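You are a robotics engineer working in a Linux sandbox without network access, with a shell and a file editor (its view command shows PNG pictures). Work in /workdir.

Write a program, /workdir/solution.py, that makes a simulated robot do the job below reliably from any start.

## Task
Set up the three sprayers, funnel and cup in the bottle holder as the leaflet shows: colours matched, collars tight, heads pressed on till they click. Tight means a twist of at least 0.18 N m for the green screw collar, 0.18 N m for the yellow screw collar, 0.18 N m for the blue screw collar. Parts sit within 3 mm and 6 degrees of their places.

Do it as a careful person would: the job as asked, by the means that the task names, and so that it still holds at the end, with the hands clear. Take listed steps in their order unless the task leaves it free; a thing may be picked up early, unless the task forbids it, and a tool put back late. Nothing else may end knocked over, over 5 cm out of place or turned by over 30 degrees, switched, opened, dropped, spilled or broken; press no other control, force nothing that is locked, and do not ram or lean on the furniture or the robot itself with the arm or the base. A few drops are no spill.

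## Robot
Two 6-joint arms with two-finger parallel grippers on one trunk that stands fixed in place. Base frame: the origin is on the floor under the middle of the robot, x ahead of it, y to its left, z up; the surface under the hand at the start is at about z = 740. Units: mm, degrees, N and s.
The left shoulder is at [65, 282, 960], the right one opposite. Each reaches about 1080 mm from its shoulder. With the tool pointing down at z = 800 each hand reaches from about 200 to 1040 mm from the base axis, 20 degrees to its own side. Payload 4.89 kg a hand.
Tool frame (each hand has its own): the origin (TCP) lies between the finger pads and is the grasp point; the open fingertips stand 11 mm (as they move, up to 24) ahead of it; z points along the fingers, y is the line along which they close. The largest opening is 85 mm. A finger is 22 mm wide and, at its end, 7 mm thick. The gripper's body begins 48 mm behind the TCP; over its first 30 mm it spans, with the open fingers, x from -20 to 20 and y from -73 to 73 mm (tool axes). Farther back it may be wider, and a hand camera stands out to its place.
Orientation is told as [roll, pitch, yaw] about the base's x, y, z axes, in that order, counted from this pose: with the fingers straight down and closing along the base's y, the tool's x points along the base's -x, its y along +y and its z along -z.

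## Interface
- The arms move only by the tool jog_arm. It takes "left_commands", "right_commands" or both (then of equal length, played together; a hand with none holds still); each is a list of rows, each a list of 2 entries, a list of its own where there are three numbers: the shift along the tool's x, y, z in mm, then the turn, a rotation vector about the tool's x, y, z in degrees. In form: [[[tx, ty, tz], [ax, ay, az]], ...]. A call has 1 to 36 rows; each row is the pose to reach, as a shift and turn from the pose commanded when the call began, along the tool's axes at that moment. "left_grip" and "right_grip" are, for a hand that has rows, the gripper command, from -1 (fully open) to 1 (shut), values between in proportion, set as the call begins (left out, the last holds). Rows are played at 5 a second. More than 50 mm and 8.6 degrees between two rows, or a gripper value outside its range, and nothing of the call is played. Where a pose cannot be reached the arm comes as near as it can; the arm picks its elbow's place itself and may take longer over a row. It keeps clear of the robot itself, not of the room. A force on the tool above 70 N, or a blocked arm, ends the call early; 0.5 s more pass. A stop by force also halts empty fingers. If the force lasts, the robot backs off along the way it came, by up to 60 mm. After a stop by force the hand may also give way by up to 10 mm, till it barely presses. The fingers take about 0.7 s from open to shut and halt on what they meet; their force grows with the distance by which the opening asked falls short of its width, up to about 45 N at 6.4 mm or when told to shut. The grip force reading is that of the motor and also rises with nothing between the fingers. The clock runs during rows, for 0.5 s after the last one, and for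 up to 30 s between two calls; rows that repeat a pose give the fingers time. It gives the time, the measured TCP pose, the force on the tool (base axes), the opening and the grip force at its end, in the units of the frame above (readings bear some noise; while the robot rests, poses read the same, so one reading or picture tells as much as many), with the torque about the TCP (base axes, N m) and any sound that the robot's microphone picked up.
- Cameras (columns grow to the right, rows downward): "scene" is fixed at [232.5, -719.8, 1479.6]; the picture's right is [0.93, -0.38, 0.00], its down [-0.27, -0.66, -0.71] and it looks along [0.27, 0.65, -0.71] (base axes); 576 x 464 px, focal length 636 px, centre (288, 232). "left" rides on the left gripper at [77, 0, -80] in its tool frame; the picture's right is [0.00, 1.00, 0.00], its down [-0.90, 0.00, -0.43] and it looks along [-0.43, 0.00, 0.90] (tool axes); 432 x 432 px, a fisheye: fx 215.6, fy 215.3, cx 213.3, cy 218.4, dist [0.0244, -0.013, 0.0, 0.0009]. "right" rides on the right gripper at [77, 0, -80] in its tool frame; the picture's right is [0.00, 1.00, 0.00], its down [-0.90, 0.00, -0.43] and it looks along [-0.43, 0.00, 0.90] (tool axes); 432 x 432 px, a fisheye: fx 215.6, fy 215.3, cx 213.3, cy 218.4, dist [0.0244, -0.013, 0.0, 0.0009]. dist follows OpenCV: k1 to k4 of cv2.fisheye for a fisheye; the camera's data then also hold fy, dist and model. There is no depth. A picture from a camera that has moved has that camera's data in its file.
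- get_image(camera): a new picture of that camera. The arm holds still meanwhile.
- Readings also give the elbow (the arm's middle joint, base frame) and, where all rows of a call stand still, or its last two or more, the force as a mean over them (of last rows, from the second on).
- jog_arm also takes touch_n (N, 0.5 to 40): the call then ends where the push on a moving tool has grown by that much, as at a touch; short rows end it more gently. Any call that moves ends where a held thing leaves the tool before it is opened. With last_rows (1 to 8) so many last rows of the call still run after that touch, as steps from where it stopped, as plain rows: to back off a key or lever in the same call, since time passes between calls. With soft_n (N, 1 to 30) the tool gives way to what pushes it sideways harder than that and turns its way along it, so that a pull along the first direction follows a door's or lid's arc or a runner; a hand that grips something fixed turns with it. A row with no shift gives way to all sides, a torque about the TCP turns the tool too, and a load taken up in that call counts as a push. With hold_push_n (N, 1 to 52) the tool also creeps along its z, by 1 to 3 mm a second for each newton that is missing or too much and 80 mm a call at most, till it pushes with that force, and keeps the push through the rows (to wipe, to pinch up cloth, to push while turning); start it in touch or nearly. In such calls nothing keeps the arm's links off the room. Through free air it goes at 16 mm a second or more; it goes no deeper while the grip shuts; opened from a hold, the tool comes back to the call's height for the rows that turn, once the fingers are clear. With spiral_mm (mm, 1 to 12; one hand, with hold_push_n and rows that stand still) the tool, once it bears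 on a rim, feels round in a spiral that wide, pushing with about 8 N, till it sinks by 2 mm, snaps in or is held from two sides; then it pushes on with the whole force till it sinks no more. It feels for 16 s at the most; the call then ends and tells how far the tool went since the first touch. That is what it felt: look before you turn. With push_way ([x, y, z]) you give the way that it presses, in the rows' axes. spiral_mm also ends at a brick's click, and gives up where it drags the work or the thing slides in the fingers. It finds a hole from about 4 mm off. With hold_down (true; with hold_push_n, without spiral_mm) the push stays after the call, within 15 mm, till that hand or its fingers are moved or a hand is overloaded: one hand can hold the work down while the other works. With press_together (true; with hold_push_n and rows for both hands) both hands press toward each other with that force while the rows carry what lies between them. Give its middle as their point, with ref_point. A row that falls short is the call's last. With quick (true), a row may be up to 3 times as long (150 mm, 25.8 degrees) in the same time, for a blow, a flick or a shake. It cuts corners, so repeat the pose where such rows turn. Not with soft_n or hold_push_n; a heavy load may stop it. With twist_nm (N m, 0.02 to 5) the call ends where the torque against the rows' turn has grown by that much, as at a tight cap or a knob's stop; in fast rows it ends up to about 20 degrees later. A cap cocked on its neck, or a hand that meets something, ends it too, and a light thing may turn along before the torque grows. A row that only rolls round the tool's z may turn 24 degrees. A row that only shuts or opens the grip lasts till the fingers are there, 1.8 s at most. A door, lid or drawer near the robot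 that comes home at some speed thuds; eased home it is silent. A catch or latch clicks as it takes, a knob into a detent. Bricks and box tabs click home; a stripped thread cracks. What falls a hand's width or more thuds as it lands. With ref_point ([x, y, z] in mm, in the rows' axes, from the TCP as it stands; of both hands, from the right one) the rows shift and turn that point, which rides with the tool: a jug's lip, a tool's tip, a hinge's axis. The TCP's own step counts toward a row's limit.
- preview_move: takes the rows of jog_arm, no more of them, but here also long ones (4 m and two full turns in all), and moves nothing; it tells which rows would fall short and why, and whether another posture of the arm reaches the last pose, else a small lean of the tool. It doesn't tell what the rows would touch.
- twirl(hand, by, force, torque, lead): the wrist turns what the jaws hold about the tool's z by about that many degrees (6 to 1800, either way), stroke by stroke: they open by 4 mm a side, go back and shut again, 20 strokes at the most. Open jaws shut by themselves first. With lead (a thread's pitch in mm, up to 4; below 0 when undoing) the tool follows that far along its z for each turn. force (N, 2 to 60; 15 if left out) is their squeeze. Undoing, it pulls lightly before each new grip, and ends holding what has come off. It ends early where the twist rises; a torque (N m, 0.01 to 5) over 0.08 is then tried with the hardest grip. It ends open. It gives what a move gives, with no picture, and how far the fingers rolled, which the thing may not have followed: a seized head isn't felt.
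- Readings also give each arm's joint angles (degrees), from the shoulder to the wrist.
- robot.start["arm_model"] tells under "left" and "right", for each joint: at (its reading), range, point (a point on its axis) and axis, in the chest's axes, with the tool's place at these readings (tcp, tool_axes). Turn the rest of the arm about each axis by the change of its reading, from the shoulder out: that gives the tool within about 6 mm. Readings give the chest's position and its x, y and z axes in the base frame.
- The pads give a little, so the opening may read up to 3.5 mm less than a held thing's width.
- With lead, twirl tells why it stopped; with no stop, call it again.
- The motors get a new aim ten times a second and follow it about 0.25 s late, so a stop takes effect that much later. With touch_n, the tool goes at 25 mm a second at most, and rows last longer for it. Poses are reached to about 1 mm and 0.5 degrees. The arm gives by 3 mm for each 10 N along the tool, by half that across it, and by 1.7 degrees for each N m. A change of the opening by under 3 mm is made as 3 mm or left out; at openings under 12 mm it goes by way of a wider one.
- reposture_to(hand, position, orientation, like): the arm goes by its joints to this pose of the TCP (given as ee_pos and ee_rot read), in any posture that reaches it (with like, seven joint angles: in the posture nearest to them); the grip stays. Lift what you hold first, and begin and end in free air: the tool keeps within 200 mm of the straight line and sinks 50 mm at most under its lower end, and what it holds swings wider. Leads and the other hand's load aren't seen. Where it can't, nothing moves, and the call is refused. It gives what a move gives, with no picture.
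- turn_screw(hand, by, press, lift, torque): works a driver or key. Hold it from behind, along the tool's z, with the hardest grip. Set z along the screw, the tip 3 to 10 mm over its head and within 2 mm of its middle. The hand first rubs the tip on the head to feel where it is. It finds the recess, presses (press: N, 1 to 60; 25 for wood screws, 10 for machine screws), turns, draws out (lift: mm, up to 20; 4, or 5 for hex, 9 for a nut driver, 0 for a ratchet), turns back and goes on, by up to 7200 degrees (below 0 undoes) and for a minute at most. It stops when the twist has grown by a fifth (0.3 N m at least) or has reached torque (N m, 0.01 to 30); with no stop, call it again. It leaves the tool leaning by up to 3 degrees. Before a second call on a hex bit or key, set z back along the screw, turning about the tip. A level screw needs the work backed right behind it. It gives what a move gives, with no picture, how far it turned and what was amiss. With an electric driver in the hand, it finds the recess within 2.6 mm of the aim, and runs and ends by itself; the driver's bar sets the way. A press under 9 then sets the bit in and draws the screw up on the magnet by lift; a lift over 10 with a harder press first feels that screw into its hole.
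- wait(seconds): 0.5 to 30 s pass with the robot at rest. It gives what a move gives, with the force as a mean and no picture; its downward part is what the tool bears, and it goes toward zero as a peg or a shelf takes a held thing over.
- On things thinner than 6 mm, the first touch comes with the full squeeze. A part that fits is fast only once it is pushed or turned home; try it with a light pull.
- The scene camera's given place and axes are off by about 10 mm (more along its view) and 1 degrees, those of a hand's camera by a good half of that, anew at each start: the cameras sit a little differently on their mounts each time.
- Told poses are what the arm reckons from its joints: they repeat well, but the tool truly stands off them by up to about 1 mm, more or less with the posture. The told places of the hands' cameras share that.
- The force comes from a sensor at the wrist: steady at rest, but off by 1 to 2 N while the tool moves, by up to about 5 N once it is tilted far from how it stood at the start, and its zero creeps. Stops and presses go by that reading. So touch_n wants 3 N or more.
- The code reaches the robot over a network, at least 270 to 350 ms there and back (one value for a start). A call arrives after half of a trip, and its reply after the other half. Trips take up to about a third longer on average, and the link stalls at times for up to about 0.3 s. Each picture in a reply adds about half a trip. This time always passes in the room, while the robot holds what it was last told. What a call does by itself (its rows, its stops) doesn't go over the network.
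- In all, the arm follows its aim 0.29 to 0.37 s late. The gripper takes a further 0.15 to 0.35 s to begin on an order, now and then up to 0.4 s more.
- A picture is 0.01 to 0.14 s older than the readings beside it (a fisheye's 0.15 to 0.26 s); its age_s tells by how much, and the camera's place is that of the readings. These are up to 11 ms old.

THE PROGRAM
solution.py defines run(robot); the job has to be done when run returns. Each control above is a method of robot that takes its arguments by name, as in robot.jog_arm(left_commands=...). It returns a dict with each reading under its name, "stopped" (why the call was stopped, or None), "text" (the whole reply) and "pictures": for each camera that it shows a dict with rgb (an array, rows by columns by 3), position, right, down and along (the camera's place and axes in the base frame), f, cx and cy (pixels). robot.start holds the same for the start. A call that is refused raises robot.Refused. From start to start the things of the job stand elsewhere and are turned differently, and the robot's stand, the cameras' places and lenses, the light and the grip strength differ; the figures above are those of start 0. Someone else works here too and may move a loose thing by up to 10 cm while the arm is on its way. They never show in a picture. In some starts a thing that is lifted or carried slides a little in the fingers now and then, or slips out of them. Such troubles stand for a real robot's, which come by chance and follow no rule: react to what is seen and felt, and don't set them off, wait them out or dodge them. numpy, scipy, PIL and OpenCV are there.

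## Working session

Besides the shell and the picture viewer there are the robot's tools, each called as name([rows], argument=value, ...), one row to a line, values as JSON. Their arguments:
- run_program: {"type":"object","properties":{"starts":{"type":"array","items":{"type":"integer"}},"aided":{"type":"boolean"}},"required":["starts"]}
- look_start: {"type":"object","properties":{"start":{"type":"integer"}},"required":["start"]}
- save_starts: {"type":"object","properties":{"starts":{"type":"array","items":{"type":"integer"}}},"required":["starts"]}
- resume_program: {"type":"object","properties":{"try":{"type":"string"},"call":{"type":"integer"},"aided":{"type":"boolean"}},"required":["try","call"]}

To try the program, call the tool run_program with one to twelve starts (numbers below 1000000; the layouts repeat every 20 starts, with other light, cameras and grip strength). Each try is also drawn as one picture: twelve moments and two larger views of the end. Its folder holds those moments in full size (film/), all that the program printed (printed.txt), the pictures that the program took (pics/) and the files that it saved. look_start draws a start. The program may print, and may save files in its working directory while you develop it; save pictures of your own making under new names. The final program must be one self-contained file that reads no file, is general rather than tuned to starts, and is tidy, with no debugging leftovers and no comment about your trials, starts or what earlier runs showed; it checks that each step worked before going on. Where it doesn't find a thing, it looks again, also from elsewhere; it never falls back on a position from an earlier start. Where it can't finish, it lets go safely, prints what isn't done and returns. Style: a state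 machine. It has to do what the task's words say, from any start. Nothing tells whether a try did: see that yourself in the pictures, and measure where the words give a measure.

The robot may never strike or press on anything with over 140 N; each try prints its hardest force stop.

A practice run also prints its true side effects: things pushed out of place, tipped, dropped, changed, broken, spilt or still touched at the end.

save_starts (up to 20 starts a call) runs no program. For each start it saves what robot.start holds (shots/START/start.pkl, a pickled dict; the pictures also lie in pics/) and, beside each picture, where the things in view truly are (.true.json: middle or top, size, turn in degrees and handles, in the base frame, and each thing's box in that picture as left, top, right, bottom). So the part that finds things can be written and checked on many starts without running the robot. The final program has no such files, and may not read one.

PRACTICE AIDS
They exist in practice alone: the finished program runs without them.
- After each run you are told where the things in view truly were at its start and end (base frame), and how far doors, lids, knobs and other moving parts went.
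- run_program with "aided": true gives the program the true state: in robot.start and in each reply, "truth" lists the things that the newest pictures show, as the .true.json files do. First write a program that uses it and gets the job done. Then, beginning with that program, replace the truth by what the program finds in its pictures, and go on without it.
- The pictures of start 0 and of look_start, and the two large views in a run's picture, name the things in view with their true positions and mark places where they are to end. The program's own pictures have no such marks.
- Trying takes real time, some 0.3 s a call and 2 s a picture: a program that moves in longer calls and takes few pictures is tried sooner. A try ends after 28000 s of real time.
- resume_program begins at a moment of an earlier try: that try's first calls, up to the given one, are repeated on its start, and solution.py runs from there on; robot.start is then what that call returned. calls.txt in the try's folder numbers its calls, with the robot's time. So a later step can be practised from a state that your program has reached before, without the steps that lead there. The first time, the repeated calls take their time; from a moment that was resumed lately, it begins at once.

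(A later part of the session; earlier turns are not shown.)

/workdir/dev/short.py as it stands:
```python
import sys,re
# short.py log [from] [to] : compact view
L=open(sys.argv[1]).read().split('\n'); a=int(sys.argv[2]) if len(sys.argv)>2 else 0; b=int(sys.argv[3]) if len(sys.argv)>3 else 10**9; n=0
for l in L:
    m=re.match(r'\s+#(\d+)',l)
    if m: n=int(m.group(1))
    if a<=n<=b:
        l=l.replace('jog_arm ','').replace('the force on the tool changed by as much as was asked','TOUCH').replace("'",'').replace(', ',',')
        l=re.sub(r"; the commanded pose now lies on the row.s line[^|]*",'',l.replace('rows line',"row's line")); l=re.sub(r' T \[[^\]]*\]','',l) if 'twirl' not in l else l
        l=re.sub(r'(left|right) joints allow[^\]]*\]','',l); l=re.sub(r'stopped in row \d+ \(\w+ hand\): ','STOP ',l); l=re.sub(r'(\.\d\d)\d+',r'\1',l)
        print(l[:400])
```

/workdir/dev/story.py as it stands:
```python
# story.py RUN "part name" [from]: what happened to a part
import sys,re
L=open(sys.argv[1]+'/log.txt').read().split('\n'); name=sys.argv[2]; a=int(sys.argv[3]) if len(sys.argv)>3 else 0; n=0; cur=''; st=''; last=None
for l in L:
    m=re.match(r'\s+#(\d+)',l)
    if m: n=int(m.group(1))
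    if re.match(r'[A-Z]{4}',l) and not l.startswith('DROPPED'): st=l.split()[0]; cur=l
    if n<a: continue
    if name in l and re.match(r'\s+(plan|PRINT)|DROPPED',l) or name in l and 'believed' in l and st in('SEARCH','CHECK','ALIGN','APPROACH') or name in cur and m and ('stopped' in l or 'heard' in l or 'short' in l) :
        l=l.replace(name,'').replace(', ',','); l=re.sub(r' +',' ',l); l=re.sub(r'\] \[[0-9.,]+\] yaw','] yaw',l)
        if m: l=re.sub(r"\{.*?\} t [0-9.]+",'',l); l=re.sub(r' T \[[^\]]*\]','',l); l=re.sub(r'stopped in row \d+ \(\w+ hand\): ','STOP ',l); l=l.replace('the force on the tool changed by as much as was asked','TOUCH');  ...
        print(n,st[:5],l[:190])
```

```bash
cd /workdir; cat dev/src/35_search.py dev/src/40_world.py
```

```text
WORK_LOW, WORK_HIGH = np.array([220.0, -620.0]), np.array([1080.0, 620.0])


class ColourVolume:
    """How much each cell over a piece of the table has each colour, on average over the views."""

    CELL = 3.0
    LEVELS = (3, 8, 15, 22, 31, 40, 48, 56, 68, 80, 96, 118)

    def __init__(self, views, low, high, ignored=()):
        self.xs, self.ys = (np.arange(a, b, self.CELL) for a, b in zip(low, high))
        self.middle = np.add(low, high) / 2
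        total = np.zeros((len(self.LEVELS), len(self.xs), len(self.ys), DARK + 2), np.float32)
        cells = table_grid(self.xs, self.ys)
        for view in views:
            shares = view.shares(ignored)
            for layer, level in zip(total, self.LEVELS):
                layer += view.sample(shares, view.project(cells + level * Z))
        self.shares = np.ascontiguousarray(np.moveaxis(total[..., :-1] / (total[..., -1:] + 0.7), -1, 0))

    def match(self, shape, rest):
        """For each cell, how well the shape, resting there, is filled and not surrounded by its colours."""
        middle = apply(rest, shape.centre)
        steps = self.CELL * np.arange(-(shape.radius // self.CELL) - 4, shape.radius // self.CELL + 5)
        cells = np.stack(np.meshgrid(middle[0] + steps, middle[1] + steps, self.LEVELS, indexing="ij"), -1)
        local = apply(invert(rest), cells.reshape(-1, 3))
        near = np.all((local > shape.points.min(axis=0) - 12) & (local < shape.points.max(axis=0) + 12), axis=1)
        score = np.ones(self.shares.shape[2:], np.float32)
        for colour in set(shape.colours) & set(HUES) or set(shape.colours):
            gaps = np.full(len(local), np.inf)
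            gaps[near] = shape.gap(local[near], shape.colours == colour)
            inside, around = gaps < 0.5, (gaps > 3) & (gaps < 10)
            kernel = (inside / max(inside.sum(), 1) - around / max(around.sum(), 1)).reshape(cells.shape[:3]).astype(np.float32)
            score = np.minimum(score, sum(cv2.filter2D(layer, -1, kernel[..., k], borderType=cv2.BORDER_CONSTANT)
                                          for k, layer in enumerate(self.shares[colour]) if kernel[..., k].any()))
        return score

    def candidates(self, shape, rests, places, each=1):
        """At each of the places that suit the shape's colours best, the poses in which it suits them best."""
        scores = np.stack([self.match(shape, rest) for rest in rests])
        best = scores.max(axis=0)
        peaks = np.argwhere((best == ndimage.maximum_filter(best, 9)) & (best > max(0.3 * best.max(), 0.02)))
        poses = []
        for peak in sorted(peaks, key=lambda peak: -best[tuple(peak)])[:places]:
            low = np.maximum(peak - 6, 0)
            window = scores[:, low[0]:peak[0] + 7, low[1]:peak[1] + 7]
            for index in np.argsort(-window.max(axis=(1, 2)))[:each]:
                i, j = low + np.unravel_index(window[index].argmax(), window[index].shape)
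                middle = apply(rests[index], shape.centre)
                poses.append(shifted(rests[index], (self.xs[i] - middle[0], self.ys[j] - middle[1], TABLE)))
        return poses


class StrayColours:
    """Where, around a point, the views show a shape's colours although no known thing accounts for them.

    hollow tells which points lie in the holes of known things, into which the views may see.
    """

    CELL, SIZE = 3.0, np.array([130, 130, 76])

    def __init__(self, shape, views, known, hollow, around):
        colours = list(dict.fromkeys(shape.colours))[:2]
        self.origin = np.append(around - self.CELL * self.SIZE[:2] / 2, TABLE - 12)
        cells = self.origin + self.CELL * np.indices(self.SIZE).reshape(3, self.SIZE[0], -1).transpose(1, 2, 0)
        total, in_holes = 0, hollow(cells) & (cells[..., 2] < TABLE + HOLDER_TOP)
        for view in views:
            (depth, expected), shares, pixels = view.expected(known), view.shares(), view.project(cells)
            explained = shares[..., colours] * (expected[..., None] == colours)
            visible = in_holes | (view.sample(depth, pixels) + 3 > np.linalg.norm(cells - view.eye, axis=2))
            total += view.sample(np.dstack([shares[..., colours] - explained, shares[..., -1:] - explained]), pixels) * visible[..., None]
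        self.shares = (total[..., :len(colours)] / (total[..., len(colours):] + 0.7)).reshape(*self.SIZE, -1)
        self.shares[:, :, :4] = 0

        cloud = np.random.default_rng(0).uniform(shape.points.min(axis=0) - 9, shape.points.max(axis=0) + 9, (9000, 3))
        gaps = [shape.gap(cloud, shape.colours == colour) for colour in colours]
        terms = [(cloud[gaps[0] < 0][:250], 0, 1.0), (cloud[np.abs(gaps[0] - 5.5) < 3][:250], 0, -1.0)]
        terms += [(cloud[gap < 0][:100], 1, 0.4) for gap in gaps[1:]]
        self.middle = terms[0][0].mean(axis=0)
        self.probes = np.vstack([points for points, _, _ in terms]) - self.middle
        self.layers, self.weights = np.array([(layer, weight / len(points)) for points, layer, weight in terms for _ in points]).T

    def match(self, middles, rotations):
        """How well the shape is filled, and not surrounded, by those colours in each of these poses."""
        points = middles[:, None] + self.probes @ rotations.transpose(0, 2, 1)
        index = np.clip(np.round((points - self.origin) / self.CELL).astype(int), 0, self.SIZE - 1)
        return self.shares[(*np.moveaxis(index, 2, 0), self.layers.astype(int))] @ self.weights

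    def candidates(self, sides, count=200):
        """Distinct poses, at any height and angle, that match well, the best first; random ones are improved step by step."""
        random = np.random.default_rng(0)
        lumps = ndimage.gaussian_filter(self.shares[..., 0].astype(float), 2).ravel() ** 4 + 1e-12
        cells = np.unravel_index(random.choice(len(lumps), 50 * count, p=lumps / lumps.sum()), self.SIZE)
        middles, rotations = self.origin + self.CELL * np.column_stack(cells), Rotation.random(50 * count, random).as_matrix()
        scores = self.match(middles, rotations)
        middles, rotations, scores = (array[np.argsort(-scores)[:count]] for array in (middles, rotations, scores))
        for size in np.geomspace(4, 0.7, 250):
            trial = middles + random.normal(0, size, (count, 3)), turn(random.normal(0, 3 * size, (count, 3))) @ rotations
            better = (tried := self.match(*trial)) > scores
            middles[better], rotations[better], scores[better] = trial[0][better], trial[1][better], tried[better]
        order = np.argsort(-scores)
        features = np.column_stack([middles / 10, 3 * rotations[:, :, 2], 3 * rotations[:, :, 0] * bool(sides)])[order]
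        distinct = np.sort(np.unique(features.round(), axis=0, return_index=True)[1])
        return [frame(middles[k] - rotations[k] @ self.middle, rotations[k]) for k in order[distinct]]


class Clutter:
    """The room that things of other jobs may take up, as distances on a grid.

    Whatever hides the plain table from all the views may be in the way.
    """

    CELL, LAYER, TOP = 4.0, 8.0, 280.0

    def __init__(self, views, known):
        cells = table_grid(np.arange(WORK_LOW[0], WORK_HIGH[0], self.CELL), np.arange(-700, 700, self.CELL))
        self.origin, self.step = cells[0, 0], np.array([self.CELL, self.CELL, self.LAYER])
        bares = [view.bare() for view in views]

        def seen_through(height):
            return sum(view.sample(bare, view.project(cells + height * Z)) for view, bare in zip(views, bares)) >= 1.5

        bare, seen = seen_through(0), sum(view.sample(view.clear(known), view.project(cells)) for view in views) > 2.5
        on_table = ndimage.binary_erosion(bare.sum(axis=1) > 20, iterations=8)
        hidden = seen & ~bare & on_table[:, None]
        for thing in known:
            footprint = cv2.convexHull(self.index(apply(thing.pose, thing.shape.points))[:, 1::-1].astype(np.int32))
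            covered = cv2.fillConvexPoly(np.zeros(hidden.shape, np.uint8), footprint, 1)
            hidden &= ndimage.distance_transform_edt(covered == 0) * self.CELL > 22
        layers = [ndimage.binary_opening(hidden, np.ones((7, 7)))]
        for height in np.arange(self.LAYER, self.TOP, self.LAYER):
            layers.append(layers[-1] & ~seen_through(height))
        taken = np.dstack(layers)
        self.distances = (ndimage.distance_transform_edt(~taken, self.step)
                          - ndimage.distance_transform_edt(taken, self.step)).astype(np.float32)

    def index(self, points):
        return (points - self.origin) / self.step

    def gap(self, points, limit):
        return min(ndimage.map_coordinates(self.distances, self.index(points).T, order=1, cval=limit).min(), limit)


# ---------------------------------------------------------------- what is known of the table

HINT, FOUND, SURE = 0.2, 0.45, 0.75  # how well a model has to suit the pictures


@dataclass(eq=False)
class Part(Thing):
    kind: Kind = None
    colour: int = None
    done: bool = False
    tries: int = 0
    rolled: float = 0.0  # how far a collar has been screwed on, in degrees
    clicked: bool = False  # whether a head has snapped on
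    doubts: tuple = ()  # places where it was expected and then not seen

    @property
    def spot(self):
        """Its place in the holder, from above."""
        return {FUNNELS: FUNNEL_HOLE, CUPS: CUP_HOLE}.get(self.kind) or POCKETS[self.colour]


def make_parts():
    def coloured(kind, shape_of):
        return [Part(f"{name} {kind.name}", shape_of(colour), sides=kind.sides, kind=kind, colour=colour)
                for colour, name in COLOUR_NAMES.items()]

    return ([Part("funnel", FUNNEL, kind=FUNNELS), Part("cup", CUP, kind=CUPS)] + coloured(BOTTLES, bottle_shape)
            + coloured(RINGS, ring_shape) + coloured(TUBES, lambda colour: TUBE) + coloured(COLLARS, collar_shape)
            + coloured(HEADS, head_shape))


def spins(sides, height=0.0, step=15.0):
    """The upright poses, at this height, in which a thing with so many like sides looks different."""
    return [frame(height * Z, turn(yaw * Z)) for yaw in (np.arange(0, 360 / sides, step) if sides else [0])]


def resting(shape, rotation, height=0.0):
    """The pose with this rotation whose middle is over the origin and whose lowest point is at this height."""
    middle = rotation @ shape.centre
    return frame((-middle[0], -middle[1], height - (shape.points @ rotation[2]).min()), rotation)


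def tumbles(part, tilts, height):
    """The poses in which a part with one of these tilts rests at this height."""
    step = 7.5 if part.shape.radius > 55 else 15.0
    return [resting(part.shape, spin[:3, :3] @ turn(tilt), height) for tilt in tilts for spin in spins(1, step=step)]


def upright(pose, limit=8.0):
    return angle_between(pose[:3, 2], Z) < limit


def nearest_views(views, point, count):
    return sorted((view for view in views if view.shows(point)), key=lambda view: np.linalg.norm(view.eye - point))[:count]


class World:
    def __init__(self):
        self.holder = Thing("holder", HOLDER, sides=1)
        self.rack = Thing("tube rack", RACK, sides=2)
        self.stands = [self.rack, Thing("head stand", STAND, sides=2), Thing("funnel block", BLOCK, sides=4)]
        self.parts = make_parts()
        self.pegs, self.leaflets, self.clutter = [], [], None

    def things(self, *left_out):
        return [thing for thing in [self.holder] + self.stands + self.pegs + self.parts + self.leaflets
                if not thing.missing and thing not in left_out]

    def part(self, kind, colour):
        return next((part for part in self.parts if part.kind is kind and part.colour == colour), None)

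    def seat(self, part):
        """The part's pose in the holder."""
        return self.holder.pose @ frame((*part.spot, part.kind.seat), turn(NOZZLE_HEADING * Z))

    def open_seats(self, part):
        """The places in the holder that this part may have got into."""
        return [self.seat(other) for other in self.parts if other.kind is part.kind and not other.done and part.tries]

    def seated(self, part):
        """Whether the part is in its place, within 3 mm and 5 degrees; a collar may be screwed down from there."""
        seat = self.seat(part)
        across, up = np.linalg.norm((part.pose - seat)[:2, 3]), (part.pose - seat)[2, 3]
        off = wrap(heading(part.pose[:3, 0]) - heading(seat[:3, 0]), 360 / part.sides) if part.sides else 0
        lowest = TIGHT_COLLAR - part.kind.seat - 3 if part.kind is COLLARS else -3
        return across < 3 and lowest < up < 3 and abs(off) < 5 and upright(part.pose, 5)

    def blocker(self, part):
        """The stray part that takes up this part's place, or has fallen right beside that of the funnel or the cup."""
        points, room = apply(self.seat(part), part.shape.skin), 18 * (part.kind in (FUNNELS, CUPS))
        return next((other for other in self.parts if other is not part and not other.done and not other.missing
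                     and other.gap(points, 20) < (room if other.tries else 0)), None)

    def ahead(self, part):
        """The world as it will be if this part is the last of its step to go in."""
        step = next(index for index, kinds in enumerate(LEAFLET_STEPS) if part.kind in kinds)
        world = copy.copy(self)
        world.parts = [replace(other, pose=self.seat(other))
                       if other is not part and any(other.kind in kinds for kinds in LEAFLET_STEPS[:step + 1]) else other
                       for other in self.parts]
        return world

    def sight_seat(self, part, view):
        """The middle of the part's place, going by where this view shows the thing that takes it.

        None if that is a bottle and it is gone.
        """
        if part.kind in (FUNNELS, CUPS, BOTTLES):
            base, spot = self.holder, part.spot
        else:
            base, spot = self.part(COLLARS if part.kind is HEADS else BOTTLES, part.colour), (0, 0)
        pose, (edges,) = fit_pose(base.shape, base.pose, [view], (0.5, 0.5, 0.01, 0.01, 0.01, 0.05), (4, 2, 2), self.things(base))
        if part.kind in (RINGS, TUBES, COLLARS) and len(edges.points) > 40 and agreement([edges]) < HINT:
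            self.mark_missing(base)
            return None
        return np.append(apply(pose, (*spot, 0))[:2], TABLE + part.kind.seat)

    def over_hole(self, points, leeway=0.0):
        """Which points lie, seen from above, in one of the holder's holes."""
        local = apply(invert(self.holder.pose), points)[..., :2]
        return np.any([np.abs(local - spot).max(axis=-1) < half + leeway for spot, half in HOLES], axis=0)

    def support(self, point):
        """The height over the table of what would bear a thing that stands at this point."""
        if self.over_hole(point):
            return POCKET_FLOOR
        tops = [thing.shape.points[:, 2].max() for thing in [self.holder] + self.stands[1:]
                if not thing.missing and thing.gap(np.array([[*point[:2], TABLE + 5]]), 1) < 0]
        return max(tops, default=0.0)

    def standing_guesses(self, thing, volume):
        """Upright poses that are worth a closer look."""
        if thing in self.stands:
            return volume.candidates(thing.shape, spins(thing.sides, step=7.5), 3)
        seats = self.open_seats(thing)
        if thing.kind is TUBES:
            return seats + [self.rack.pose @ frame(slot) for slot in RACK_SLOTS if not self.rack.missing]
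        if thing.kind is HEADS:
            poses = volume.candidates(thing.shape, [spin @ ON_PEG for spin in spins(1)], 3)
            return seats + poses + [turned(pose, 180 * Z, apply(pose, 7 * X)) for pose in poses]
        sign = CUP.only_marks([DARK]) if thing.kind is CUPS else thing.shape
        poses = volume.candidates(sign, spins(thing.sides) + spins(thing.sides, HOLDER_TOP), 6)
        return seats + [frame((*pose[:2, 3], TABLE + self.support(pose[:3, 3]))) @ spin
                        for pose in poses for spin in spins(thing.sides, step=30)]

    def measure(self, thing, guess, views, loose, free=False):
        """The thing's pose near a guess, and how well it suits the views.

        loose is how far off the guess may be (mm); its height and lean are trusted unless free is set.
        """
        middle = apply(guess, thing.shape.centre)
        views = nearest_views(views, middle, 8 if free else 4)
        if not views:
            return guess, 0.0
        height, lean = (loose, 2 * loose) if free else (0.05 if len(views) < 3 else 0.3, 0.02)
        spread = (loose, loose, height, lean, lean, 2 * loose if thing.sides or not upright(guess) else 0.01)
        reach = np.clip(1.2 * loose * views[0].focal[0] / np.linalg.norm(views[0].eye - middle), 2, 10).round()
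        others = self.things(thing)
        pose, found = fit_pose(thing.shape, guess, views, spread, (reach, reach // 2 + 1, 2, 2), others, frame(middle))
        return pose, agreement(found) * ramp(colour_match(thing.shape, pose, views, others), 0.2, 0.65)

    def vacant(self, thing, pose, leeway=2.5):
        """Whether the thing can be there without reaching deeper than leeway into a known one."""
        def overlaps(other):
            depths = -other.shape.gap(apply(invert(other.pose), points))
            if other is self.holder:
                return np.any((depths > 1.5 * leeway) & ~self.over_hole(points, leeway))
            return np.mean(depths > leeway) > 0.05

        points = apply(pose, thing.shape.core)
        open_things = self.pegs + [part for part in self.parts if part.kind is FUNNELS and part.done]
        if thing in self.parts and upright(pose, 30):
            open_things += self.stands + [part for part in self.parts if part.done and thing.kind in (RINGS, TUBES, COLLARS)]
        return not any(overlaps(other) for other in self.things(thing, *open_things) if other.gap(points, 1) < 1)

    def standing_matches(self, thing, views, volume):
        return [self.measure(thing, guess, views, 7) for guess in self.standing_guesses(thing, volume)
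                if self.vacant(thing, guess, 6)]

    def fallen_matches(self, part, views, volume):
        """Fits of a part that may lie in any way; one that leans has to fit clearly better than one that lies flat."""
        def best_fits(guesses, free):
            fits = [self.measure(part, guess, views, 7, free) for guess in guesses if self.vacant(part, guess, 6)]
            return sorted(fits, key=lambda fit: -fit[1])[:10]

        def doubt(pose):
            missed = sum(np.linalg.norm(apply(pose, part.shape.centre) - place) < 15 for place in part.doubts)
            return 0.12 * missed + 0.2 * (not self.touches(apply(pose, part.shape.skin), part, room=4))

        perched = [seat @ spin for seat in self.open_seats(part) for share in (0.5, 1)
                   for spin in spins(part.sides, share * part.kind.depth)]
        tilts = [angle * Y for angle in ((174,) if part.kind is HEADS else (20, 45, 65, 110, 135, 180))]
        propped = tumbles(part, part.kind.lying, HOLDER_TOP) + tumbles(part, tilts, 0) + tumbles(part, tilts, HOLDER_TOP)[::2]
        flat = best_fits(perched + volume.candidates(part.shape, tumbles(part, part.kind.lying, 0), 5, 8)
                         + volume.candidates(part.shape, propped, 4, 20), False)
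        wedged = [] if part.pose is None else [part.pose]
        if part.shape.colours[0] in HUES:
            wedged += StrayColours(part.shape, views, self.things(part), self.over_hole, volume.middle).candidates(part.sides)[:80]
        leaning = [self.measure(part, self.measure(part, pose, views, 6, True)[0], views, 3, True)
                   for pose, _ in flat + best_fits(wedged, True)]
        return [(pose, score - doubt(pose)) for pose, score in flat + [(pose, score - 0.07) for pose, score in leaning]]

    def take_stock(self, views, around=None, fallen=None):
        """Searches the table, or the piece around a point, for what is missing; returns each thing's best match.

        All are taken to stand upright, but for the part that is named as fallen.
        """
        low, high = (WORK_LOW, WORK_HIGH) if around is None else np.clip([around[:2] - 230, around[:2] + 230], WORK_LOW, WORK_HIGH)
        volume, best = ColourVolume(views, low, high, self.leaflets), {}
        for group in (self.stands, self.parts):
            matches = []
            for thing in (thing for thing in group if thing.missing):
                fits = self.standing_matches(thing, views, volume)
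                if thing is fallen and not any(score > SURE and self.vacant(thing, pose) for pose, score in fits):
                    fits += self.fallen_matches(thing, views, volume)
                matches += [(score, pose, thing) for pose, score in fits]
            for score, pose, thing in sorted(matches, key=lambda match: -match[0]):
                if thing not in best and self.vacant(thing, pose):
                    best[thing] = pose, score
                    if score > FOUND or score > 0.3 and group is self.stands:
                        free = thing is fallen and thing.kind is HEADS
                        thing.pose, thing.missing = self.measure(thing, pose, views, 3, free)[0], False
        self.note_pegs()
        return best

    def note_pegs(self):
        """Each head that stands at the height of the pegs tells where one of them is."""
        for head in self.parts:
            if head.kind is HEADS and not head.missing and upright(head.pose) and abs(head.pose[2, 3] - TABLE - PEG_HEIGHT) < 3:
                foot = np.append(head.pose[:2, 3], TABLE)
                self.pegs = [peg for peg in self.pegs if np.linalg.norm(peg.pose[:3, 3] - foot) > 40]
                self.pegs.append(Thing("peg", PEG, frame(foot), missing=False))

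    def mark_missing(self, thing):
        """A bottle that goes missing takes its ring and tube along, unless a collar holds them."""
        riders = [part for part in self.parts if part.done and thing is self.part(BOTTLES, part.colour)]
        for gone in [thing] + riders * all(part.kind is not COLLARS for part in riders):
            gone.missing, gone.done = True, False

    def recheck(self, things, views):
        """Marks as missing those things that the views should show well and do not."""
        for thing in things:
            near = [] if thing.missing else [view for view in nearest_views(views, thing.middle, 4)
                                            if np.linalg.norm(view.eye - thing.middle) < 400]
            seen = sum(len(find_edges(view, thing.shape, thing.pose, 2, self.things(thing)).points) for view in near)
            if len(near) > 1 and seen > 80 and self.measure(thing, thing.pose, near, 3)[1] < 0.25:
                self.mark_missing(thing)

    def map_clutter(self, views):
        """Finds the leaflet behind the holder and those of the neighbours, then whatever else is in the way."""
        for sideways in (np.arange(-50, 51, 25), np.arange(450, 701, 25), -np.arange(450, 701, 25)):
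            guesses = [self.holder.pose @ frame((x, y, 0)) for x in range(130, 210, 15) for y in sideways]
            near = sorted(views, key=lambda view: np.linalg.norm(view.eye - guesses[len(guesses) // 2][:3, 3]))[:8]
            fits = [fit_pose(SHEET, guess, near, (20, 20, 0.01, 0.01, 0.01, 3), (10, 6, 3, 2), self.things())
                    for guess in guesses]
            pose, found = max(fits, key=lambda fit: agreement(fit[1]))
            if agreement(found) > 0.25:
                self.leaflets.append(Thing("leaflet", LEAFLET, pose, missing=False))
        self.clutter = Clutter(views, self.things())

    def touches(self, points, *left_out, room=0.6):
        """Whether the points meet the table or a known thing."""
        return min([points[:, 2].min() - TABLE] + [thing.gap(points, room) for thing in self.things(*left_out)]) < room

    def crowding(self, points, room, *left_out):
        """0 if the points keep this much room from everything, more if not, and inf if they are in a known thing."""
        gaps = np.array([points[:, 2].min() - TABLE] + [thing.gap(points, room) for thing in self.things(*left_out)])
        if gaps.min() < 0.6:
            return np.inf
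        if self.clutter is not None:
            gaps = np.append(gaps, self.clutter.gap(points, room + 4) - 4)
        return float(3 * np.sum(np.clip(1 - gaps / room, 0, 3) ** 3))

    def handy(self, point, part, arms):
        """Whether one of the arms reaches both this point and the part's place."""
        return any(arm.reaches(point) and arm.reaches(self.seat(part)[:3, 3]) for arm in arms)

    def free_spots(self, part, arms):
        """A few handy places on the table, in front of the holder, that have the most room around them."""
        def room(spot):
            points = np.array([spot + 10 * Z, spot + 100 * Z])
            return min([self.clutter.gap(points, 130)] + [thing.gap(points, 130) for thing in self.things(part)])

        cells = [cell for cell in table_grid(np.arange(410, 680, 20), np.arange(-300, 301, 20)).reshape(-1, 3)
                 if self.handy(cell, part, arms)]
        spots = []
        for cell in sorted(cells, key=lambda cell: 0.05 * np.linalg.norm(cell - part.middle) - room(cell)):
            if len(spots) < 4 and all(np.linalg.norm(cell - spot) > 90 for spot in spots):
                spots.append(cell)
        return spots
```

```bash
cd /workdir; cat dev/src/60_plan.py; cd dev; python story.py ../runs/026_start10 "green dip tube" | cut -c1-220 | tail -40
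```

```text
# ---------------------------------------------------------------- choosing grasps and routes

HOVER, STEEPEST = 65.0, 56.0
AWKWARD, DETOUR = 2.5, 4.0  # the cost of a move that is better avoided, and that of setting a part down on the way


@dataclass
class Place:
    """Somewhere to put a part."""
    poses: np.ndarray  # any of these will do
    cost: float = 0.0
    depth: float = 0.0  # how far the part goes in
    final: bool = False


@dataclass
class Plan:
    """How a part is to be moved."""
    cost: float
    arm: Arm = None
    hold: Hold = None
    grasp: np.ndarray = None  # the tool's pose in the part's frame
    start: np.ndarray = None
    goal: np.ndarray = None
    place: Place = None

    @property
    def opening(self):
        return min(self.hold.width + self.hold.room, WIDEST)


def likenesses(part, pose):
    """The poses in which the part looks as it does in this one."""
    if not part.sides and not upright(pose) and not upright(pose @ frame(rotation=DOWN)):
        pose = pose @ frame(rotation=turn(heading(pose[2, :3]) * Z))
    return np.array([pose @ spin for spin in spins(1, step=360 / part.sides if part.sides else 15.0)])


def final_place(world, part):
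    return Place(likenesses(part, world.seat(part)), 0.0, part.kind.depth, True)


def spread_over(spots, part, rotations, step):
    """The poses in which the part rests on one of these spots with one of these rotations, turned any way."""
    return np.array([frame(spot) @ resting(part.shape, turn(yaw * Z) @ rotation)
                     for spot in spots for rotation in rotations for yaw in range(0, 360, step)])


def places_to_stand(world, arms, part, spots):
    """Where the part can be stood up, to be taken anew."""
    if part.kind.stands:
        return [Place(spread_over(spots, part, [np.eye(3)], 15), DETOUR)]
    pegs = [peg.pose @ spin for peg in world.pegs if world.handy(peg.middle, part, arms) for spin in spins(1, PEG_HEIGHT)
            if not world.touches(apply(peg.pose @ spin, part.shape.skin), part, peg)] if part.kind is HEADS else []
    return [Place(np.array(pegs), DETOUR, 12.0)] if pegs else []


def places_to_lie(world, arms, part, spots, onward):
    """Where the part can be laid down so that it is easiest to take on to one of the onward places.

    A head need not be laid quite flat: it tips onto its side by itself.
    """
    rolls = [np.eye(3)] if part.kind is HEADS else [np.eye(3), turn(180 * Z)]
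    plans = [(spot, plan_move(world, arms, part, onward, spread_over([spot], part, [turn(side) @ roll for roll in rolls], 30)))
             for side in part.kind.lying for spot in spots]
    turns = [turn(angle * X) for angle in (0, -30, 30)] if part.kind is HEADS else rolls
    return [Place(spread_over([spot], part, [plan.start[:3, :3] @ rotation], 360), DETOUR + plan.cost)
            for spot, plan in plans if np.isfinite(plan.cost) for rotation in turns]


def grasp_on(part, hold, pitch, poses):
    """The tool's pose on a part, so deep that its fingertips just clear what the part rests on in each of the poses.

    Returns the pose and how poor the grip is, or None if the pads would not cover the hold.
    """
    rotation = turn(hold.azimuth * Z) @ turn(pitch * Y) @ DOWN
    across, depth = (grid.ravel() for grid in np.meshgrid(np.arange(-7, 8), np.arange(hold.depth, 2.4, -0.5)))
    fits = np.ones(len(depth), bool)
    for pose in poses:
        up = pose[2, :3] @ rotation
        room = hold.depth if upright(pose) else pose[2, :3] @ hold.middle - (part.shape.points @ pose[2, :3]).min() - 1.2
        fits &= 11 * abs(up[0]) - across * up[0] - depth * up[2] + (hold.width / 2 + 7) * abs(up[1]) <= room + 0.3
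    if not fits.any():
        return None
    flaws = np.where(fits, (hold.depth - depth + 1.2 * np.abs(across)) / 12, np.inf)
    best = flaws.argmin()
    tool = frame(hold.middle + rotation @ (across[best], 0, depth[best] - finger_reach(hold.width)), rotation)
    clear = hand_shape(int(hold.width) + 4).gap(apply(invert(tool), part.shape.skin)).min() > 0
    return (tool, flaws[best]) if clear else None


def leans(poses, rotation):
    """For each pose of a part: how far from straight down a tool with this rotation on it points (inf if unfit)."""
    tools = poses[:, 2, :3] @ rotation
    angles = np.degrees(np.arccos(np.clip(-tools[:, 2], -1, 1)))
    return np.where((angles < STEEPEST) & (np.abs(tools[:, 1]) < 0.6), angles, np.inf)


def easiest(world, part, plan, poses, limit):
    """Of these poses of the part, the one to which the hand comes down most easily, and what that costs."""
    arm, best = plan.arm, (limit, None)
    costs = [lean / 30 + (max(arm.strain(pose @ plan.grasp), arm.strain(shifted(pose @ plan.grasp, 110 * Z)))
                          if lean / 30 < limit else np.inf) for pose, lean in zip(poses, leans(poses, plan.grasp[:3, :3]))]
    for index in np.argsort(costs):
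        if costs[index] >= best[0]:
            break
        body = arm.body(poses[index] @ plan.grasp, plan.opening)
        if not world.touches(body, part):
            cost = costs[index] + world.crowding(np.vstack([body + up * Z for up in (9, 25, 45, 75, 110)]), 10, part)
            best = min(best, (cost, poses[index]), key=lambda choice: choice[0])
    return best if best[1] is not None else (np.inf, None)


def complete(world, part, plan, starts, limit):
    """Gives the plan its easiest start and goal and adds their cost, or inf if that comes to more than limit."""
    taking, plan.start = easiest(world, part, plan, starts, limit - plan.cost)
    plan.cost += taking
    if np.isfinite(taking):
        putting, plan.goal = easiest(world, part, plan, plan.place.poses, limit - plan.cost)
        plan.cost += putting
    return plan


def plan_move(world, arms, part, places, starts=None):
    """The cheapest way to take the part to one of the places; the tool leans only where it has to."""
    starts, options = likenesses(part, part.pose) if starts is None else starts, []
    for place, (rank, hold), pitch in itertools.product(places, enumerate(part.kind.holds), range(-174, 181, 6)):
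        rotation = turn(hold.azimuth * Z) @ turn(pitch * Y) @ DOWN
        ends = [(angles.min(), poses[angles.argmin()]) for poses in (starts, place.poses) for angles in [leans(poses, rotation)]]
        if np.isfinite(ends[0][0] + ends[1][0]) and (made := grasp_on(part, hold, pitch, [pose for _, pose in ends])):
            cost = place.cost + made[1] + 1.0 * (hold.middle != part.kind.holds[0].middle) + abs(ends[0][0] - ends[1][0]) / 100
            cost += 1.5 * DETOUR * (place.final and ends[1][0] > 25)  # a part goes in best from an upright hand
            options += [(cost + (ends[0][0] + ends[1][0]) / 30, Plan(cost, arm, hold, made[0], place=place)) for arm in arms]
    best = Plan(np.inf)
    for least, plan in sorted(options, key=lambda option: option[0]):
        if least >= best.cost:
            break
        best = min(best, complete(world, part, plan, starts, best.cost), key=lambda plan: plan.cost)
    return best


def pinch(part, tips):
    """The hold that fingertips at this pose in the part's frame would get, or None if it would not last."""
    pad = apply(tips, box(np.arange(-9, 10, 3), (0,), np.arange(-14, 1, 2)))
    left, right = (100 - part.shape.cast(pad + 100 * way, np.tile(-way, (len(pad), 1)))[0] for way in (tips[:3, 1], -tips[:3, 1]))
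    width = left.max() + right.max()
    firm = (left + right > width - 0.8).reshape(7, 8)[1:-1, :-1]
    if 5 < width < WIDEST - 6 and firm.any():
        return Hold(tuple(apply(tips, (0, (left.max() - right.max()) / 2, -3))), width, 3.0, room=6.0)


def plan_rescue(world, arms, part, spots):
    """Any pinch by which a part that lies in a tight spot can be lifted out, to be laid down in the open as it is."""
    place = Place(spread_over(spots, part, [part.pose[:3, :3]], 30), 4 * DETOUR)
    middles = part.shape.core[np.unique(np.round(part.shape.core / 14), axis=0, return_index=True)[1]]
    best = Plan(np.inf)
    for roll, pitch in sorted(itertools.product((0, -12, 12, -24, 24), (0, -20, 20, -40, 40)), key=np.linalg.norm):
        for middle, yaw in itertools.product(middles, range(0, 360, 15)):
            rotation = part.pose[:3, :3].T @ turn(yaw * Z) @ turn(roll * X) @ turn(pitch * Y) @ DOWN
            if hold := pinch(part, frame(middle + 3 * rotation[:, 2], rotation)):
                grasp = frame(hold.middle + (hold.depth - finger_reach(hold.width)) * rotation[:, 2], rotation)
                if hand_shape(int(hold.width + hold.room)).gap(apply(invert(grasp), part.shape.skin)).min() > 0:
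                    for arm in arms:
                        plan = Plan(place.cost + np.linalg.norm(hold.middle - part.shape.centre) / 30, arm, hold, grasp, place=place)
                        best = min(best, complete(world, part, plan, part.pose[None], best.cost), key=lambda plan: plan.cost)
        if np.isfinite(best.cost):
            break
    return best


def plan_aside(world, arms, part):
    """A way to set the part down in the open, from where it can be taken on."""
    spots = world.free_spots(part, arms)
    standing = places_to_stand(world, arms, part, spots)
    plan = plan_move(world, arms, part, standing)
    if plan.cost > 2 * DETOUR:
        lying = places_to_lie(world, arms, part, spots, standing + [final_place(world, part)])
        plan = plan_move(world, arms, part, standing + lying)
    return plan if plan.cost < 6 * DETOUR else min(plan, plan_rescue(world, arms, part, spots), key=lambda plan: plan.cost)


def plan_next(world, arms, due):
    """Of the parts that are due, the one to move next, and how; or another one that has to get out of the way first."""
    def direct(world, part):
        return plan_move(world, arms, part, [final_place(world, part)])

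    aside = functools.partial(plan_aside, world, arms)
    for part in world.parts if due[0].kind is BOTTLES else ():
        if part.kind in (RINGS, COLLARS) and not part.tries and direct(world.ahead(part), part).cost > AWKWARD:
            if np.isfinite((plan := aside(part)).cost):
                return part, plan
    plans = {}
    for part in due:
        if (blocker := world.blocker(part)) is None:
            plans[part] = direct(world, part)
            if plans[part].cost > DETOUR:
                plans[part] = min(plans[part], aside(part), key=lambda plan: plan.cost)
        elif blocker not in due or world.blocker(blocker) is not None:
            plans[blocker] = aside(blocker)
    if all(np.isinf(plan.cost) for plan in plans.values()):
        beside = [other for other in world.parts if other not in plans and (
            other.kind in (FUNNELS, CUPS) and world.blocker(other) in plans if other.done
            else any(np.linalg.norm(other.middle - part.middle) < 110 for part in plans))]
        plans.update({other: aside(other) for other in beside})
    return min(plans.items(), key=lambda item: item[1].cost - 10 * (not upright(item[0].pose)))


def way_out(world, arm, load, held):
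    """Where the tool has to take a part that has just been lifted, so that it is out from under whatever stands over it."""
    def cost(shift):
        across = [points + share * shift for share in np.linspace(0, 1, 16)]
        upward = [points + shift + up * Z for up in range(0, 130, 7)]
        return world.crowding(np.vstack(across + upward), 6, load) + np.linalg.norm(shift) / 40 + arm.strain(shifted(arm.aim, shift))

    points = np.vstack([apply(arm.aim @ held, load.shape.skin), arm.body(arm.aim, arm.opening)[::2]])
    shifts = [reach * turn(yaw * Z) @ X for reach in (40, 80, 120) for yaw in range(0, 360, 20)]
    return shifted(arm.aim, min([np.zeros(3)] + shifts, key=cost))


def plan_route(world, arm, goal, load=None, held=None):
    """Waypoints up and across to over the goal; a load goes no higher than it takes to pass everything with room to spare."""
    ends, best = [arm.aim, goal if load is None else shifted(goal, 20 * Z)], (np.inf, [])
    count = int(max(np.linalg.norm((goal - arm.aim)[:3, 3]) / 24, abs(arm.roll(goal) - arm.roll(arm.aim)) / 6,
                    distance_between(arm.aim, goal)[1] / 6)) + 2
    lowest = max(min(pose[2, 3] for pose in ends), TABLE + 190 if load is None else 0)
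    for level in np.arange(lowest, max(lowest, 1100) + 1, 15):
        start, end = (shifted(pose, max(level - pose[2, 3], 0) * Z) for pose in ends)
        way = [arm.between(start, end, share) for share in np.linspace(0, 1, count)]
        swept = [arm.body(pose, arm.opening)[::2] for pose in way]
        swept += [apply(pose @ held, load.shape.skin) for pose in way if load is not None]
        crowding = world.crowding(np.vstack(swept), 22, load)
        cost = min(crowding, 1e4 - level) + level / 300 + 1e4 * sum(np.isinf(arm.strain(pose)) for pose in way)
        best = min(best, (cost, way), key=lambda route: route[0])
        if crowding == 0:
            break
    return best[1]
392 APPRO  believed [682.9 261.6 754.8] tilt 90 truth [683.0,262.0,752.0] yaw 13.0 tilt 90
400 ALIGN  believed [410.3 119.7 762.7] tilt 86 truth [411.0,120.0,759.0] yaw 97.0 tilt 86
401 INSER  #401 jog_arm left 7  [467.3,119.6,775.2] [-0.3,1.6,-0.1] F [0.1,-0.5,-0.2] op 23.2 STOP TOUCH
404 CHECK  believed [410.3 120.1 748.1] tilt 86 MISSING truth [411.0,120.0,748.0] yaw 96.0 tilt 86
421 SEARC  believed [410.2 118.6 752.8] tilt 87 truth [411.0,120.0,748.0] yaw 96.0 tilt 86
421 CHOOS  plan 14.12 left pick [468.1 118.1 775.4] hold [ 0 0 118] 24 leans [3,2] place 13.944303601501726 [349.2 120. 743.4] tilt 87
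424 APPRO  believed [408.6 119.7 752.8] tilt 87 truth [411.0,120.0,748.0] yaw 96.0 tilt 86
432 ALIGN  believed [410.2 119.6 762. ] tilt 85 truth [412.0,120.0,758.0] yaw 99.0 tilt 85
433 INSER  #433 jog_arm left 7  [467.5,119.7,775.7] [0.2,1.5,0.0] F [0.3,-0.8,0.0] op 23.2 STOP TOUCH
436 CHECK  believed [411.2 120.1 748.1] tilt 86 MISSING truth [412.0,120.0,748.0] yaw 96.0 tilt 86
453 SEARC  believed [409.9 118.7 752.6] tilt 88 truth [412.0,120.0,748.0] yaw 96.0 tilt 86
453 CHOOS  plan 14.14 left pick [468.1 118.6 774.8] hold [ 0 0 118] 24 leans [4,2] place 13.944303601501726 [349.2 120. 743.4] tilt 88
456 APPRO  believed [410. 119.7 752.6] tilt 88 truth [412.0,120.0,748.0] yaw 96.0 tilt 86
464 ALIGN  believed [410.2 119.7 762.3] tilt 86 truth [413.0,120.0,758.0] yaw 99.0 tilt 84
465 INSER  #465 jog_arm left 6  [467.4,119.9,774.6] [0.1,1.7,0.0] F [0.9,-0.3,0.1] op 23.2 STOP TOUCH
468 CHECK  believed [411.7 119.9 748.1] tilt 86 MISSING truth [413.0,120.0,748.0] yaw 96.0 tilt 86
485 SEARC  believed [412.3 118. 748.3] tilt 86 truth [413.0,120.0,748.0] yaw 96.0 tilt 86
485 CHOOS  plan 9.94 left pick [486.5 118.2 767.5] hold [ 0 0 118] 24 leans [32,54] place 0.0 [680.7 89. 754.5] tilt 86
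488 APPRO  believed [412.7 119.4 748.3] tilt 86 truth [413.0,120.0,748.0] yaw 96.0 tilt 86
496 ALIGN  believed [681. 89.3 942.7] tilt 0 truth [681.0,90.0,942.0] yaw 133.0 tilt 1
498 INSER  #498 jog_arm left 17  [667.7,93.1,891.9] [-0.1,-54.0,-14.9] F [-0.2,-3.2,-0.4] op 23.2 STOP TOUCH
501 CHECK  believed [682. 88.9 815.5] tilt 0 MISSING truth [681.0,90.0,816.0] yaw 133.0 tilt 0
518 SEARC  believed [677.4 86.9 817.4] tilt 3 truth [681.0,90.0,816.0] yaw 133.0 tilt 0
518 CHOOS  plan 0.23 left pick [681.1 89.1 895. ] hold [ 0 0 118] 24 leans [3,0] place 0.0 [680.7 89. 754.5] tilt 3
520 APPRO  believed [677.3 87.9 817.4] tilt 3 truth [681.0,90.0,816.0] yaw 133.0 tilt 0
527 ALIGN  believed [681. 89.5 942.4] tilt 0 truth [685.0,92.0,941.0] yaw 133.0 tilt 3
528 INSER  #528 jog_arm left 18  [681.7,88.2,1006.2] [0.1,0.0,-14.8] F [0.3,-0.4,0.6] op 23.2 STOP TOUCH
529 INSER  #529 jog_arm left 16  [681.7,88.3,1006.0] [0.1,0.0,-14.8] F [0.8,-0.6,0.8] op 23.2 STOP TOUCH
533 ALIGN  believed [680. 87. 937.9] tilt 1 truth [685.0,90.0,937.0] yaw 133.0 tilt 4
534 INSER  #534 jog_arm left 18  [682.9,87.2,1006.3] [-0.4,0.2,-15.3] F [0.4,-0.8,0.4] op 23.2 STOP TOUCH
535 INSER  #535 jog_arm left 16  [682.8,87.2,1006.0] [-0.4,0.2,-15.3] F [0.5,-0.5,0.7] op 23.2 STOP TOUCH
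539 ALIGN  believed [681.5 87.1 938.9] tilt 1 truth [688.0,89.0,938.0] yaw 133.0 tilt 5
540 INSER  #540 jog_arm left 18  [679.6,87.8,1006.1] [-0.4,0.2,-15.3] F [0.8,-0.8,-0.7] op 23.2 STOP TOUCH
541 INSER  #541 jog_arm left 16  [679.7,87.8,1005.8] [-0.4,0.2,-15.3] F [0.3,-0.8,0.2] op 23.2 STOP TOUCH
545 ALIGN  believed [678.8 88.8 938.9] tilt 0 truth [687.0,91.0,938.0] yaw 132.0 tilt 7
546 INSER  #546 jog_arm left 18  [681.3,89.5,992.7] [0.1,0.0,-15.1] F [0.3,-0.4,0.2] op 23.2 STOP TOUCH
547 INSER  #547 jog_arm left 14  [681.2,89.5,992.4] [0.2,0.0,-15.1] F [0.9,-1.0,0.3] op 23.2 STOP TOUCH
548 INSER  #548 jog_arm left 5  [682.9,92.5,915.8] [0.3,-1.8,-15.0] F [1.2,-0.6,-0.5] op 23.2 the left tool went since the first touch: [1.4,3.2,-76.0] | STOP it sank and bears again,or is held from t
551 CHECK  believed [680.6 88.7 815.5] tilt 0 MISSING truth [673.0,146.0,795.0] yaw -63.0 tilt 143
775 SEARC  PRINT GAVE UP the was not found
```

```bash
cd /workdir/dev; python short.py ../runs/026_start10/printed.txt 484 560 | cut -c1-230; cat t28.py; cat pp.py; ls ../runs/026_start10 | head -20; ls ../runs/026_start10/pics | wc -l
```

```text
# t28.py RUN:part[:group] ... : replays a search (first two looks), saves the case, plans
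from t27 import *
ims=[]
for a in sys.argv[1:]:
    run,name,*g=a.split(':'); g=int(g[0]) if g else 0; run='/workdir/runs/'+run
    R=pickle.load(open(run+'/pics.pkl','rb'))
    starts=[i for i,r in enumerate(R) if r['state']=='SEARCH' and r['part']==name and (R[i-1]['state']!='SEARCH' or R[i-1]['part']!=name)]
    i=starts[g]; idx=[k for k in range(i,min(i+8,len(R))) if R[k]['state']=='SEARCH']
    V,R,W=world_at(run,R[i]['n']); part=[p for p in W.parts if p.name==name][0]; part.tries=1; part.missing=True; t=time.time()
    pose,score=W.take_stock([V[k] for k in idx],part.middle,part).get(part,(None,0))
    tr=[(t_['centre'],t_.get('yaw'),t_.get('tilt')) for t_ in R[i]['truth'] if t_['name']==tname(part) and (part.kind is not TUBES or t_['tilt']>5)]
    print(a,len(starts),idx,'score %.2f'%score,None if pose is None else (apply(pose,part.shape.centre).round(),round(angle_between(pose[:3,2],Z))),'truth',tr,'%.0fs'%(time.time()-t),flush=True)
    if part.missing: continue
    ims+=[draw(V[k],[(part.shape,part.pose)],2,part.middle,100) for k in idx[-4:]]
    pickle.dump((W,part.name),open('/workdir/dev/cache/case_%s_%s.pkl'%(run.split('/')[-1],name.replace(' ','_')),'wb'))
    p,plan=plan_next(W,arms,[part]); show(W,p,plan)
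if ims: grid(ims,4,os.environ.get('OUT','/workdir/v/a.png'))
# pp.py RUN cols i i i... : montage by the log's picture index
import sys,pickle,cv2,numpy as np
R=pickle.load(open(sys.argv[1]+'/pics.pkl','rb')); cols=int(sys.argv[2]); ims=[]
for i in sys.argv[3:]:
    r=R[int(i)]; im=np.ascontiguousarray(r['picture']['rgb'][...,::-1]); im=np.clip(im*1.25,0,255).astype(np.uint8); cv2.putText(im,'%s #%d %s'%(i,r['n'],r['state']),(5,20),0,.55,(0,255,255),1); ims.append(im)
ims+=[np.zeros_like(ims[0])]*(-len(ims)%cols)
cv2.imwrite('/workdir/v/a.png',np.vstack([np.hstack(ims[k:k+cols]) for k in range(0,len(ims),cols)]))
calls.txt
film
film.png
gaveup1280.pkl
gaveup775.pkl
log.txt
pics
pics.pkl
printed.txt
solution.py
state047.pkl
state063.pkl
state075.pkl
state083.pkl
state101.pkl
state1014.pkl
state1031.pkl
state1051.pkl
state1069.pkl
state1088.pkl
880
```

```bash
cd /workdir/dev; python story.py ../runs/026_start10 "blue spray head" | cut -c1-220 | tail -30; tail -30 ../runs/026_start10/printed.txt | cut -c1-250; cat drop1.py
```

```text
1139 CHOOS  plan 8.63 right pick [ 411. -186.1 760.3] hold [11 0 30] 74 leans [48,42] place 4.0 [ 520.1 -190.8 781.5] tilt 90
1143 APPRO  believed [ 410.2 -161. 751.9] tilt 90 truth [410.0,-160.0,751.0] yaw -180.0 tilt 91
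1152 ALIGN  believed [ 523.7 -201.8 822.8] tilt 0 truth [523.0,-201.0,822.0] yaw -75.0 tilt 1
1153 INSER  #1153 jog_arm right 10  [514.3,-203.3,833.8] [0.0,-42.0,14.8] F [-0.2,2.4,-1.1] op 74.8 STOP TOUCH
1154 INSER  #1154 jog_arm right 6  [514.0,-203.4,833.7] [0.1,-42.2,14.8] F [-0.4,2.0,-1.1] op 74.8 STOP TOUCH
1155 INSER  #1155 jog_arm right 5  [511.0,-205.8,821.8] [0.3,-42.7,13.8] F [-0.4,2.1,-0.6] op 74.8 the right tool went since the first touch: [-2.9,-2.3,-11.6] | STOP it sank and bears again,or is held
1158 CHECK  believed [ 522.9 -202. 795.9] tilt 0 MISSING truth [488.0,-204.0,754.0] yaw -102.0 tilt 97
1176 SEARC  believed [ 488.5 -205.4 754.8] tilt 97 truth [488.0,-204.0,754.0] yaw -102.0 tilt 97
1176 CHOOS  plan 13.97 right pick [ 473.4 -201.8 759.2] hold [11 0 30] 74 leans [2,6] place 12.623843522702215 [ 398.9 -145.6 751.7] tilt 97
1179 APPRO  believed [ 488.6 -205.6 754.8] tilt 97 truth [488.0,-204.0,754.0] yaw -102.0 tilt 97
1187 ALIGN  believed [ 410.7 -160.9 765.9] tilt 90 truth [409.0,-160.0,766.0] yaw 1.0 tilt 89
1188 INSER  #1188 jog_arm right 6  [410.4,-175.0,758.1] [-0.2,6.2,89.9] F [0.3,1.0,1.1] op 74.8 STOP TOUCH
1191 CHECK  believed [ 410.1 -160.6 751.8] tilt 90 MISSING truth [410.0,-160.0,751.0] yaw 0.0 tilt 91
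1209 SEARC  believed [ 409.6 -161.5 751.7] tilt 91 truth [410.0,-160.0,751.0] yaw 0.0 tilt 91
1209 CHOOS  plan 8.65 right pick [ 409.5 -186.5 759.9] hold [11 0 30] 74 leans [49,42] place 4.0 [ 520.1 -190.8 781.5] tilt 91
1213 APPRO  believed [ 409.5 -161.6 751.7] tilt 91 truth [410.0,-160.0,751.0] yaw 0.0 tilt 91
1222 ALIGN  believed [ 518.1 -180.6 821.7] tilt 0 truth [517.0,-180.0,820.0] yaw 105.0 tilt 0
1223 INSER  #1223 jog_arm right 9  [509.6,-182.3,833.4] [-0.1,-42.3,15.2] F [-0.3,1.7,-1.7] op 74.8 STOP TOUCH
1224 INSER  #1224 jog_arm right 6  [509.5,-182.3,833.4] [0.0,-42.2,15.1] F [-0.3,1.7,-0.6] op 74.8 STOP TOUCH
1225 INSER  #1225 jog_arm right 5  [508.0,-182.1,822.1] [-0.4,-42.7,15.4] F [-0.4,1.5,-1.2] op 74.8 the right tool went since the first touch: [-0.9,0.1,-11.1] | STOP it sank and bears again,or is held
1228 CHECK  believed [ 517.7 -180.2 796. ] tilt 0 MISSING truth [414.0,-220.0,751.0] yaw 134.0 tilt 91
1246 SEARC  believed [ 414.3 -221.4 752.2] tilt 90 truth [414.0,-220.0,751.0] yaw 134.0 tilt 91
1246 CHOOS  plan 8.62 right pick [ 432.3 -204. 760.5] hold [11 0 30] 74 leans [48,42] place 4.0 [ 520.1 -190.8 781.5] tilt 90
1249 APPRO  believed [ 414.4 -221.8 752.2] tilt 90 truth [414.0,-220.0,751.0] yaw 134.0 tilt 91
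1257 ALIGN  believed [ 518. -180.6 821.3] tilt 0 truth [518.0,-180.0,821.0] yaw 106.0 tilt 0
1258 INSER  #1258 jog_arm right 10  [509.3,-182.7,831.3] [0.0,-42.1,15.1] F [-1.0,1.9,-3.1] op 74.8 STOP TOUCH
1259 INSER  #1259 jog_arm right 5  [509.5,-182.3,821.7] [-0.1,-42.2,15.2] F [-0.1,1.6,-1.1] op 74.8 STOP TOUCH
1262 CHECK  believed [ 517.4 -180.4 796. ] tilt 0 MISSING truth [485.0,-214.0,754.0] yaw 80.0 tilt 96
1280 SEARC  believed [ 485.2 -215.3 753.8] tilt 93 truth [485.0,-214.0,754.0] yaw 80.0 tilt 96
1280 CHOOS  PRINT GAVE UP the cannot be brought to its place
The funnel is not in the fingers.
The green dip tube is not in the fingers.
The blue dip tube is not in the fingers.
GAVE UP the green dip tube was not found
The hand met something on its way to the blue screw collar.
The blue spray head is not in the fingers.
The blue spray head has slid in the fingers.
GAVE UP the blue spray head cannot be brought to its place
The sprayer set is complete.

# ---- practice only: opens the fingers on the way, so that recovery from a fall can be practised
DROP_CHANCE={FUNNELS:.25,CUPS:.25,BOTTLES:.17,RINGS:.2,TUBES:.3,COLLARS:.27,HEADS:.35}
SEED=5
def prepare(job,spy):
    rng=np.random.default_rng(SEED+int(spy.start['left_ee_pos'][0]*10)); carry=job.carry; dropped=set()
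    def dropping():
        arm,part=job.arm,job.part
        if part in dropped or part.tries>1 or rng.random()>DROP_CHANCE[part.kind]: return carry()
        dropped.add(part)
        arm.go(shifted(arm.aim,30*Z),step=12)
        if not upright(part.pose): arm.go(way_out(job.world,arm,part,job.held),step=12)
        goals=plan_route(job.world,arm,job.over_goal(job.plan.place.depth+14),part,job.held)+[job.over_goal(job.plan.place.depth+14)]; poses=[]
        for a,b in zip([arm.aim]+goals,goals):
            n=int(max(distance_between(a,b)/(25,6.5)))+1; poses+=[blend(a,b,k/n) for k in range(1,n+1)]
        k=int(rng.uniform(0.45,1)*(len(poses)-2)) if rng.random()<.6 else len(poses); poses.append(shifted(poses[-1],(*rng.normal(0,2,2),0)))
        if k: arm.go(*poses[:k],step=26)
        if job.holding(): arm.go(*poses[k:k+5],step=26,opening=min(job.plan.hold.width+8,85))
        log('DROPPED',part.name,'%d/%d'%(k,len(poses)),(arm.pose@job.held)[:3,3])
        return job.lost()
    job.carry=dropping
    for name in ('choose','search','tighten'):
        def guarded(f=getattr(job,name)):
            try: return f()
            except GiveUp as e:
                print('GAVE UP',e); spy.n+=1000000; snapshot(job,spy); spy.n-=1000000; p=job.part; order=[k for ks in LEAFLET_STEPS for k in ks]
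                job.world.parts=[q for q in job.world.parts if not(q is p or p.colour is not None and q.colour==p.colour and order.index(q.kind)>order.index(p.kind))]
                return State.CHOOSE
        setattr(job,name,guarded)
```

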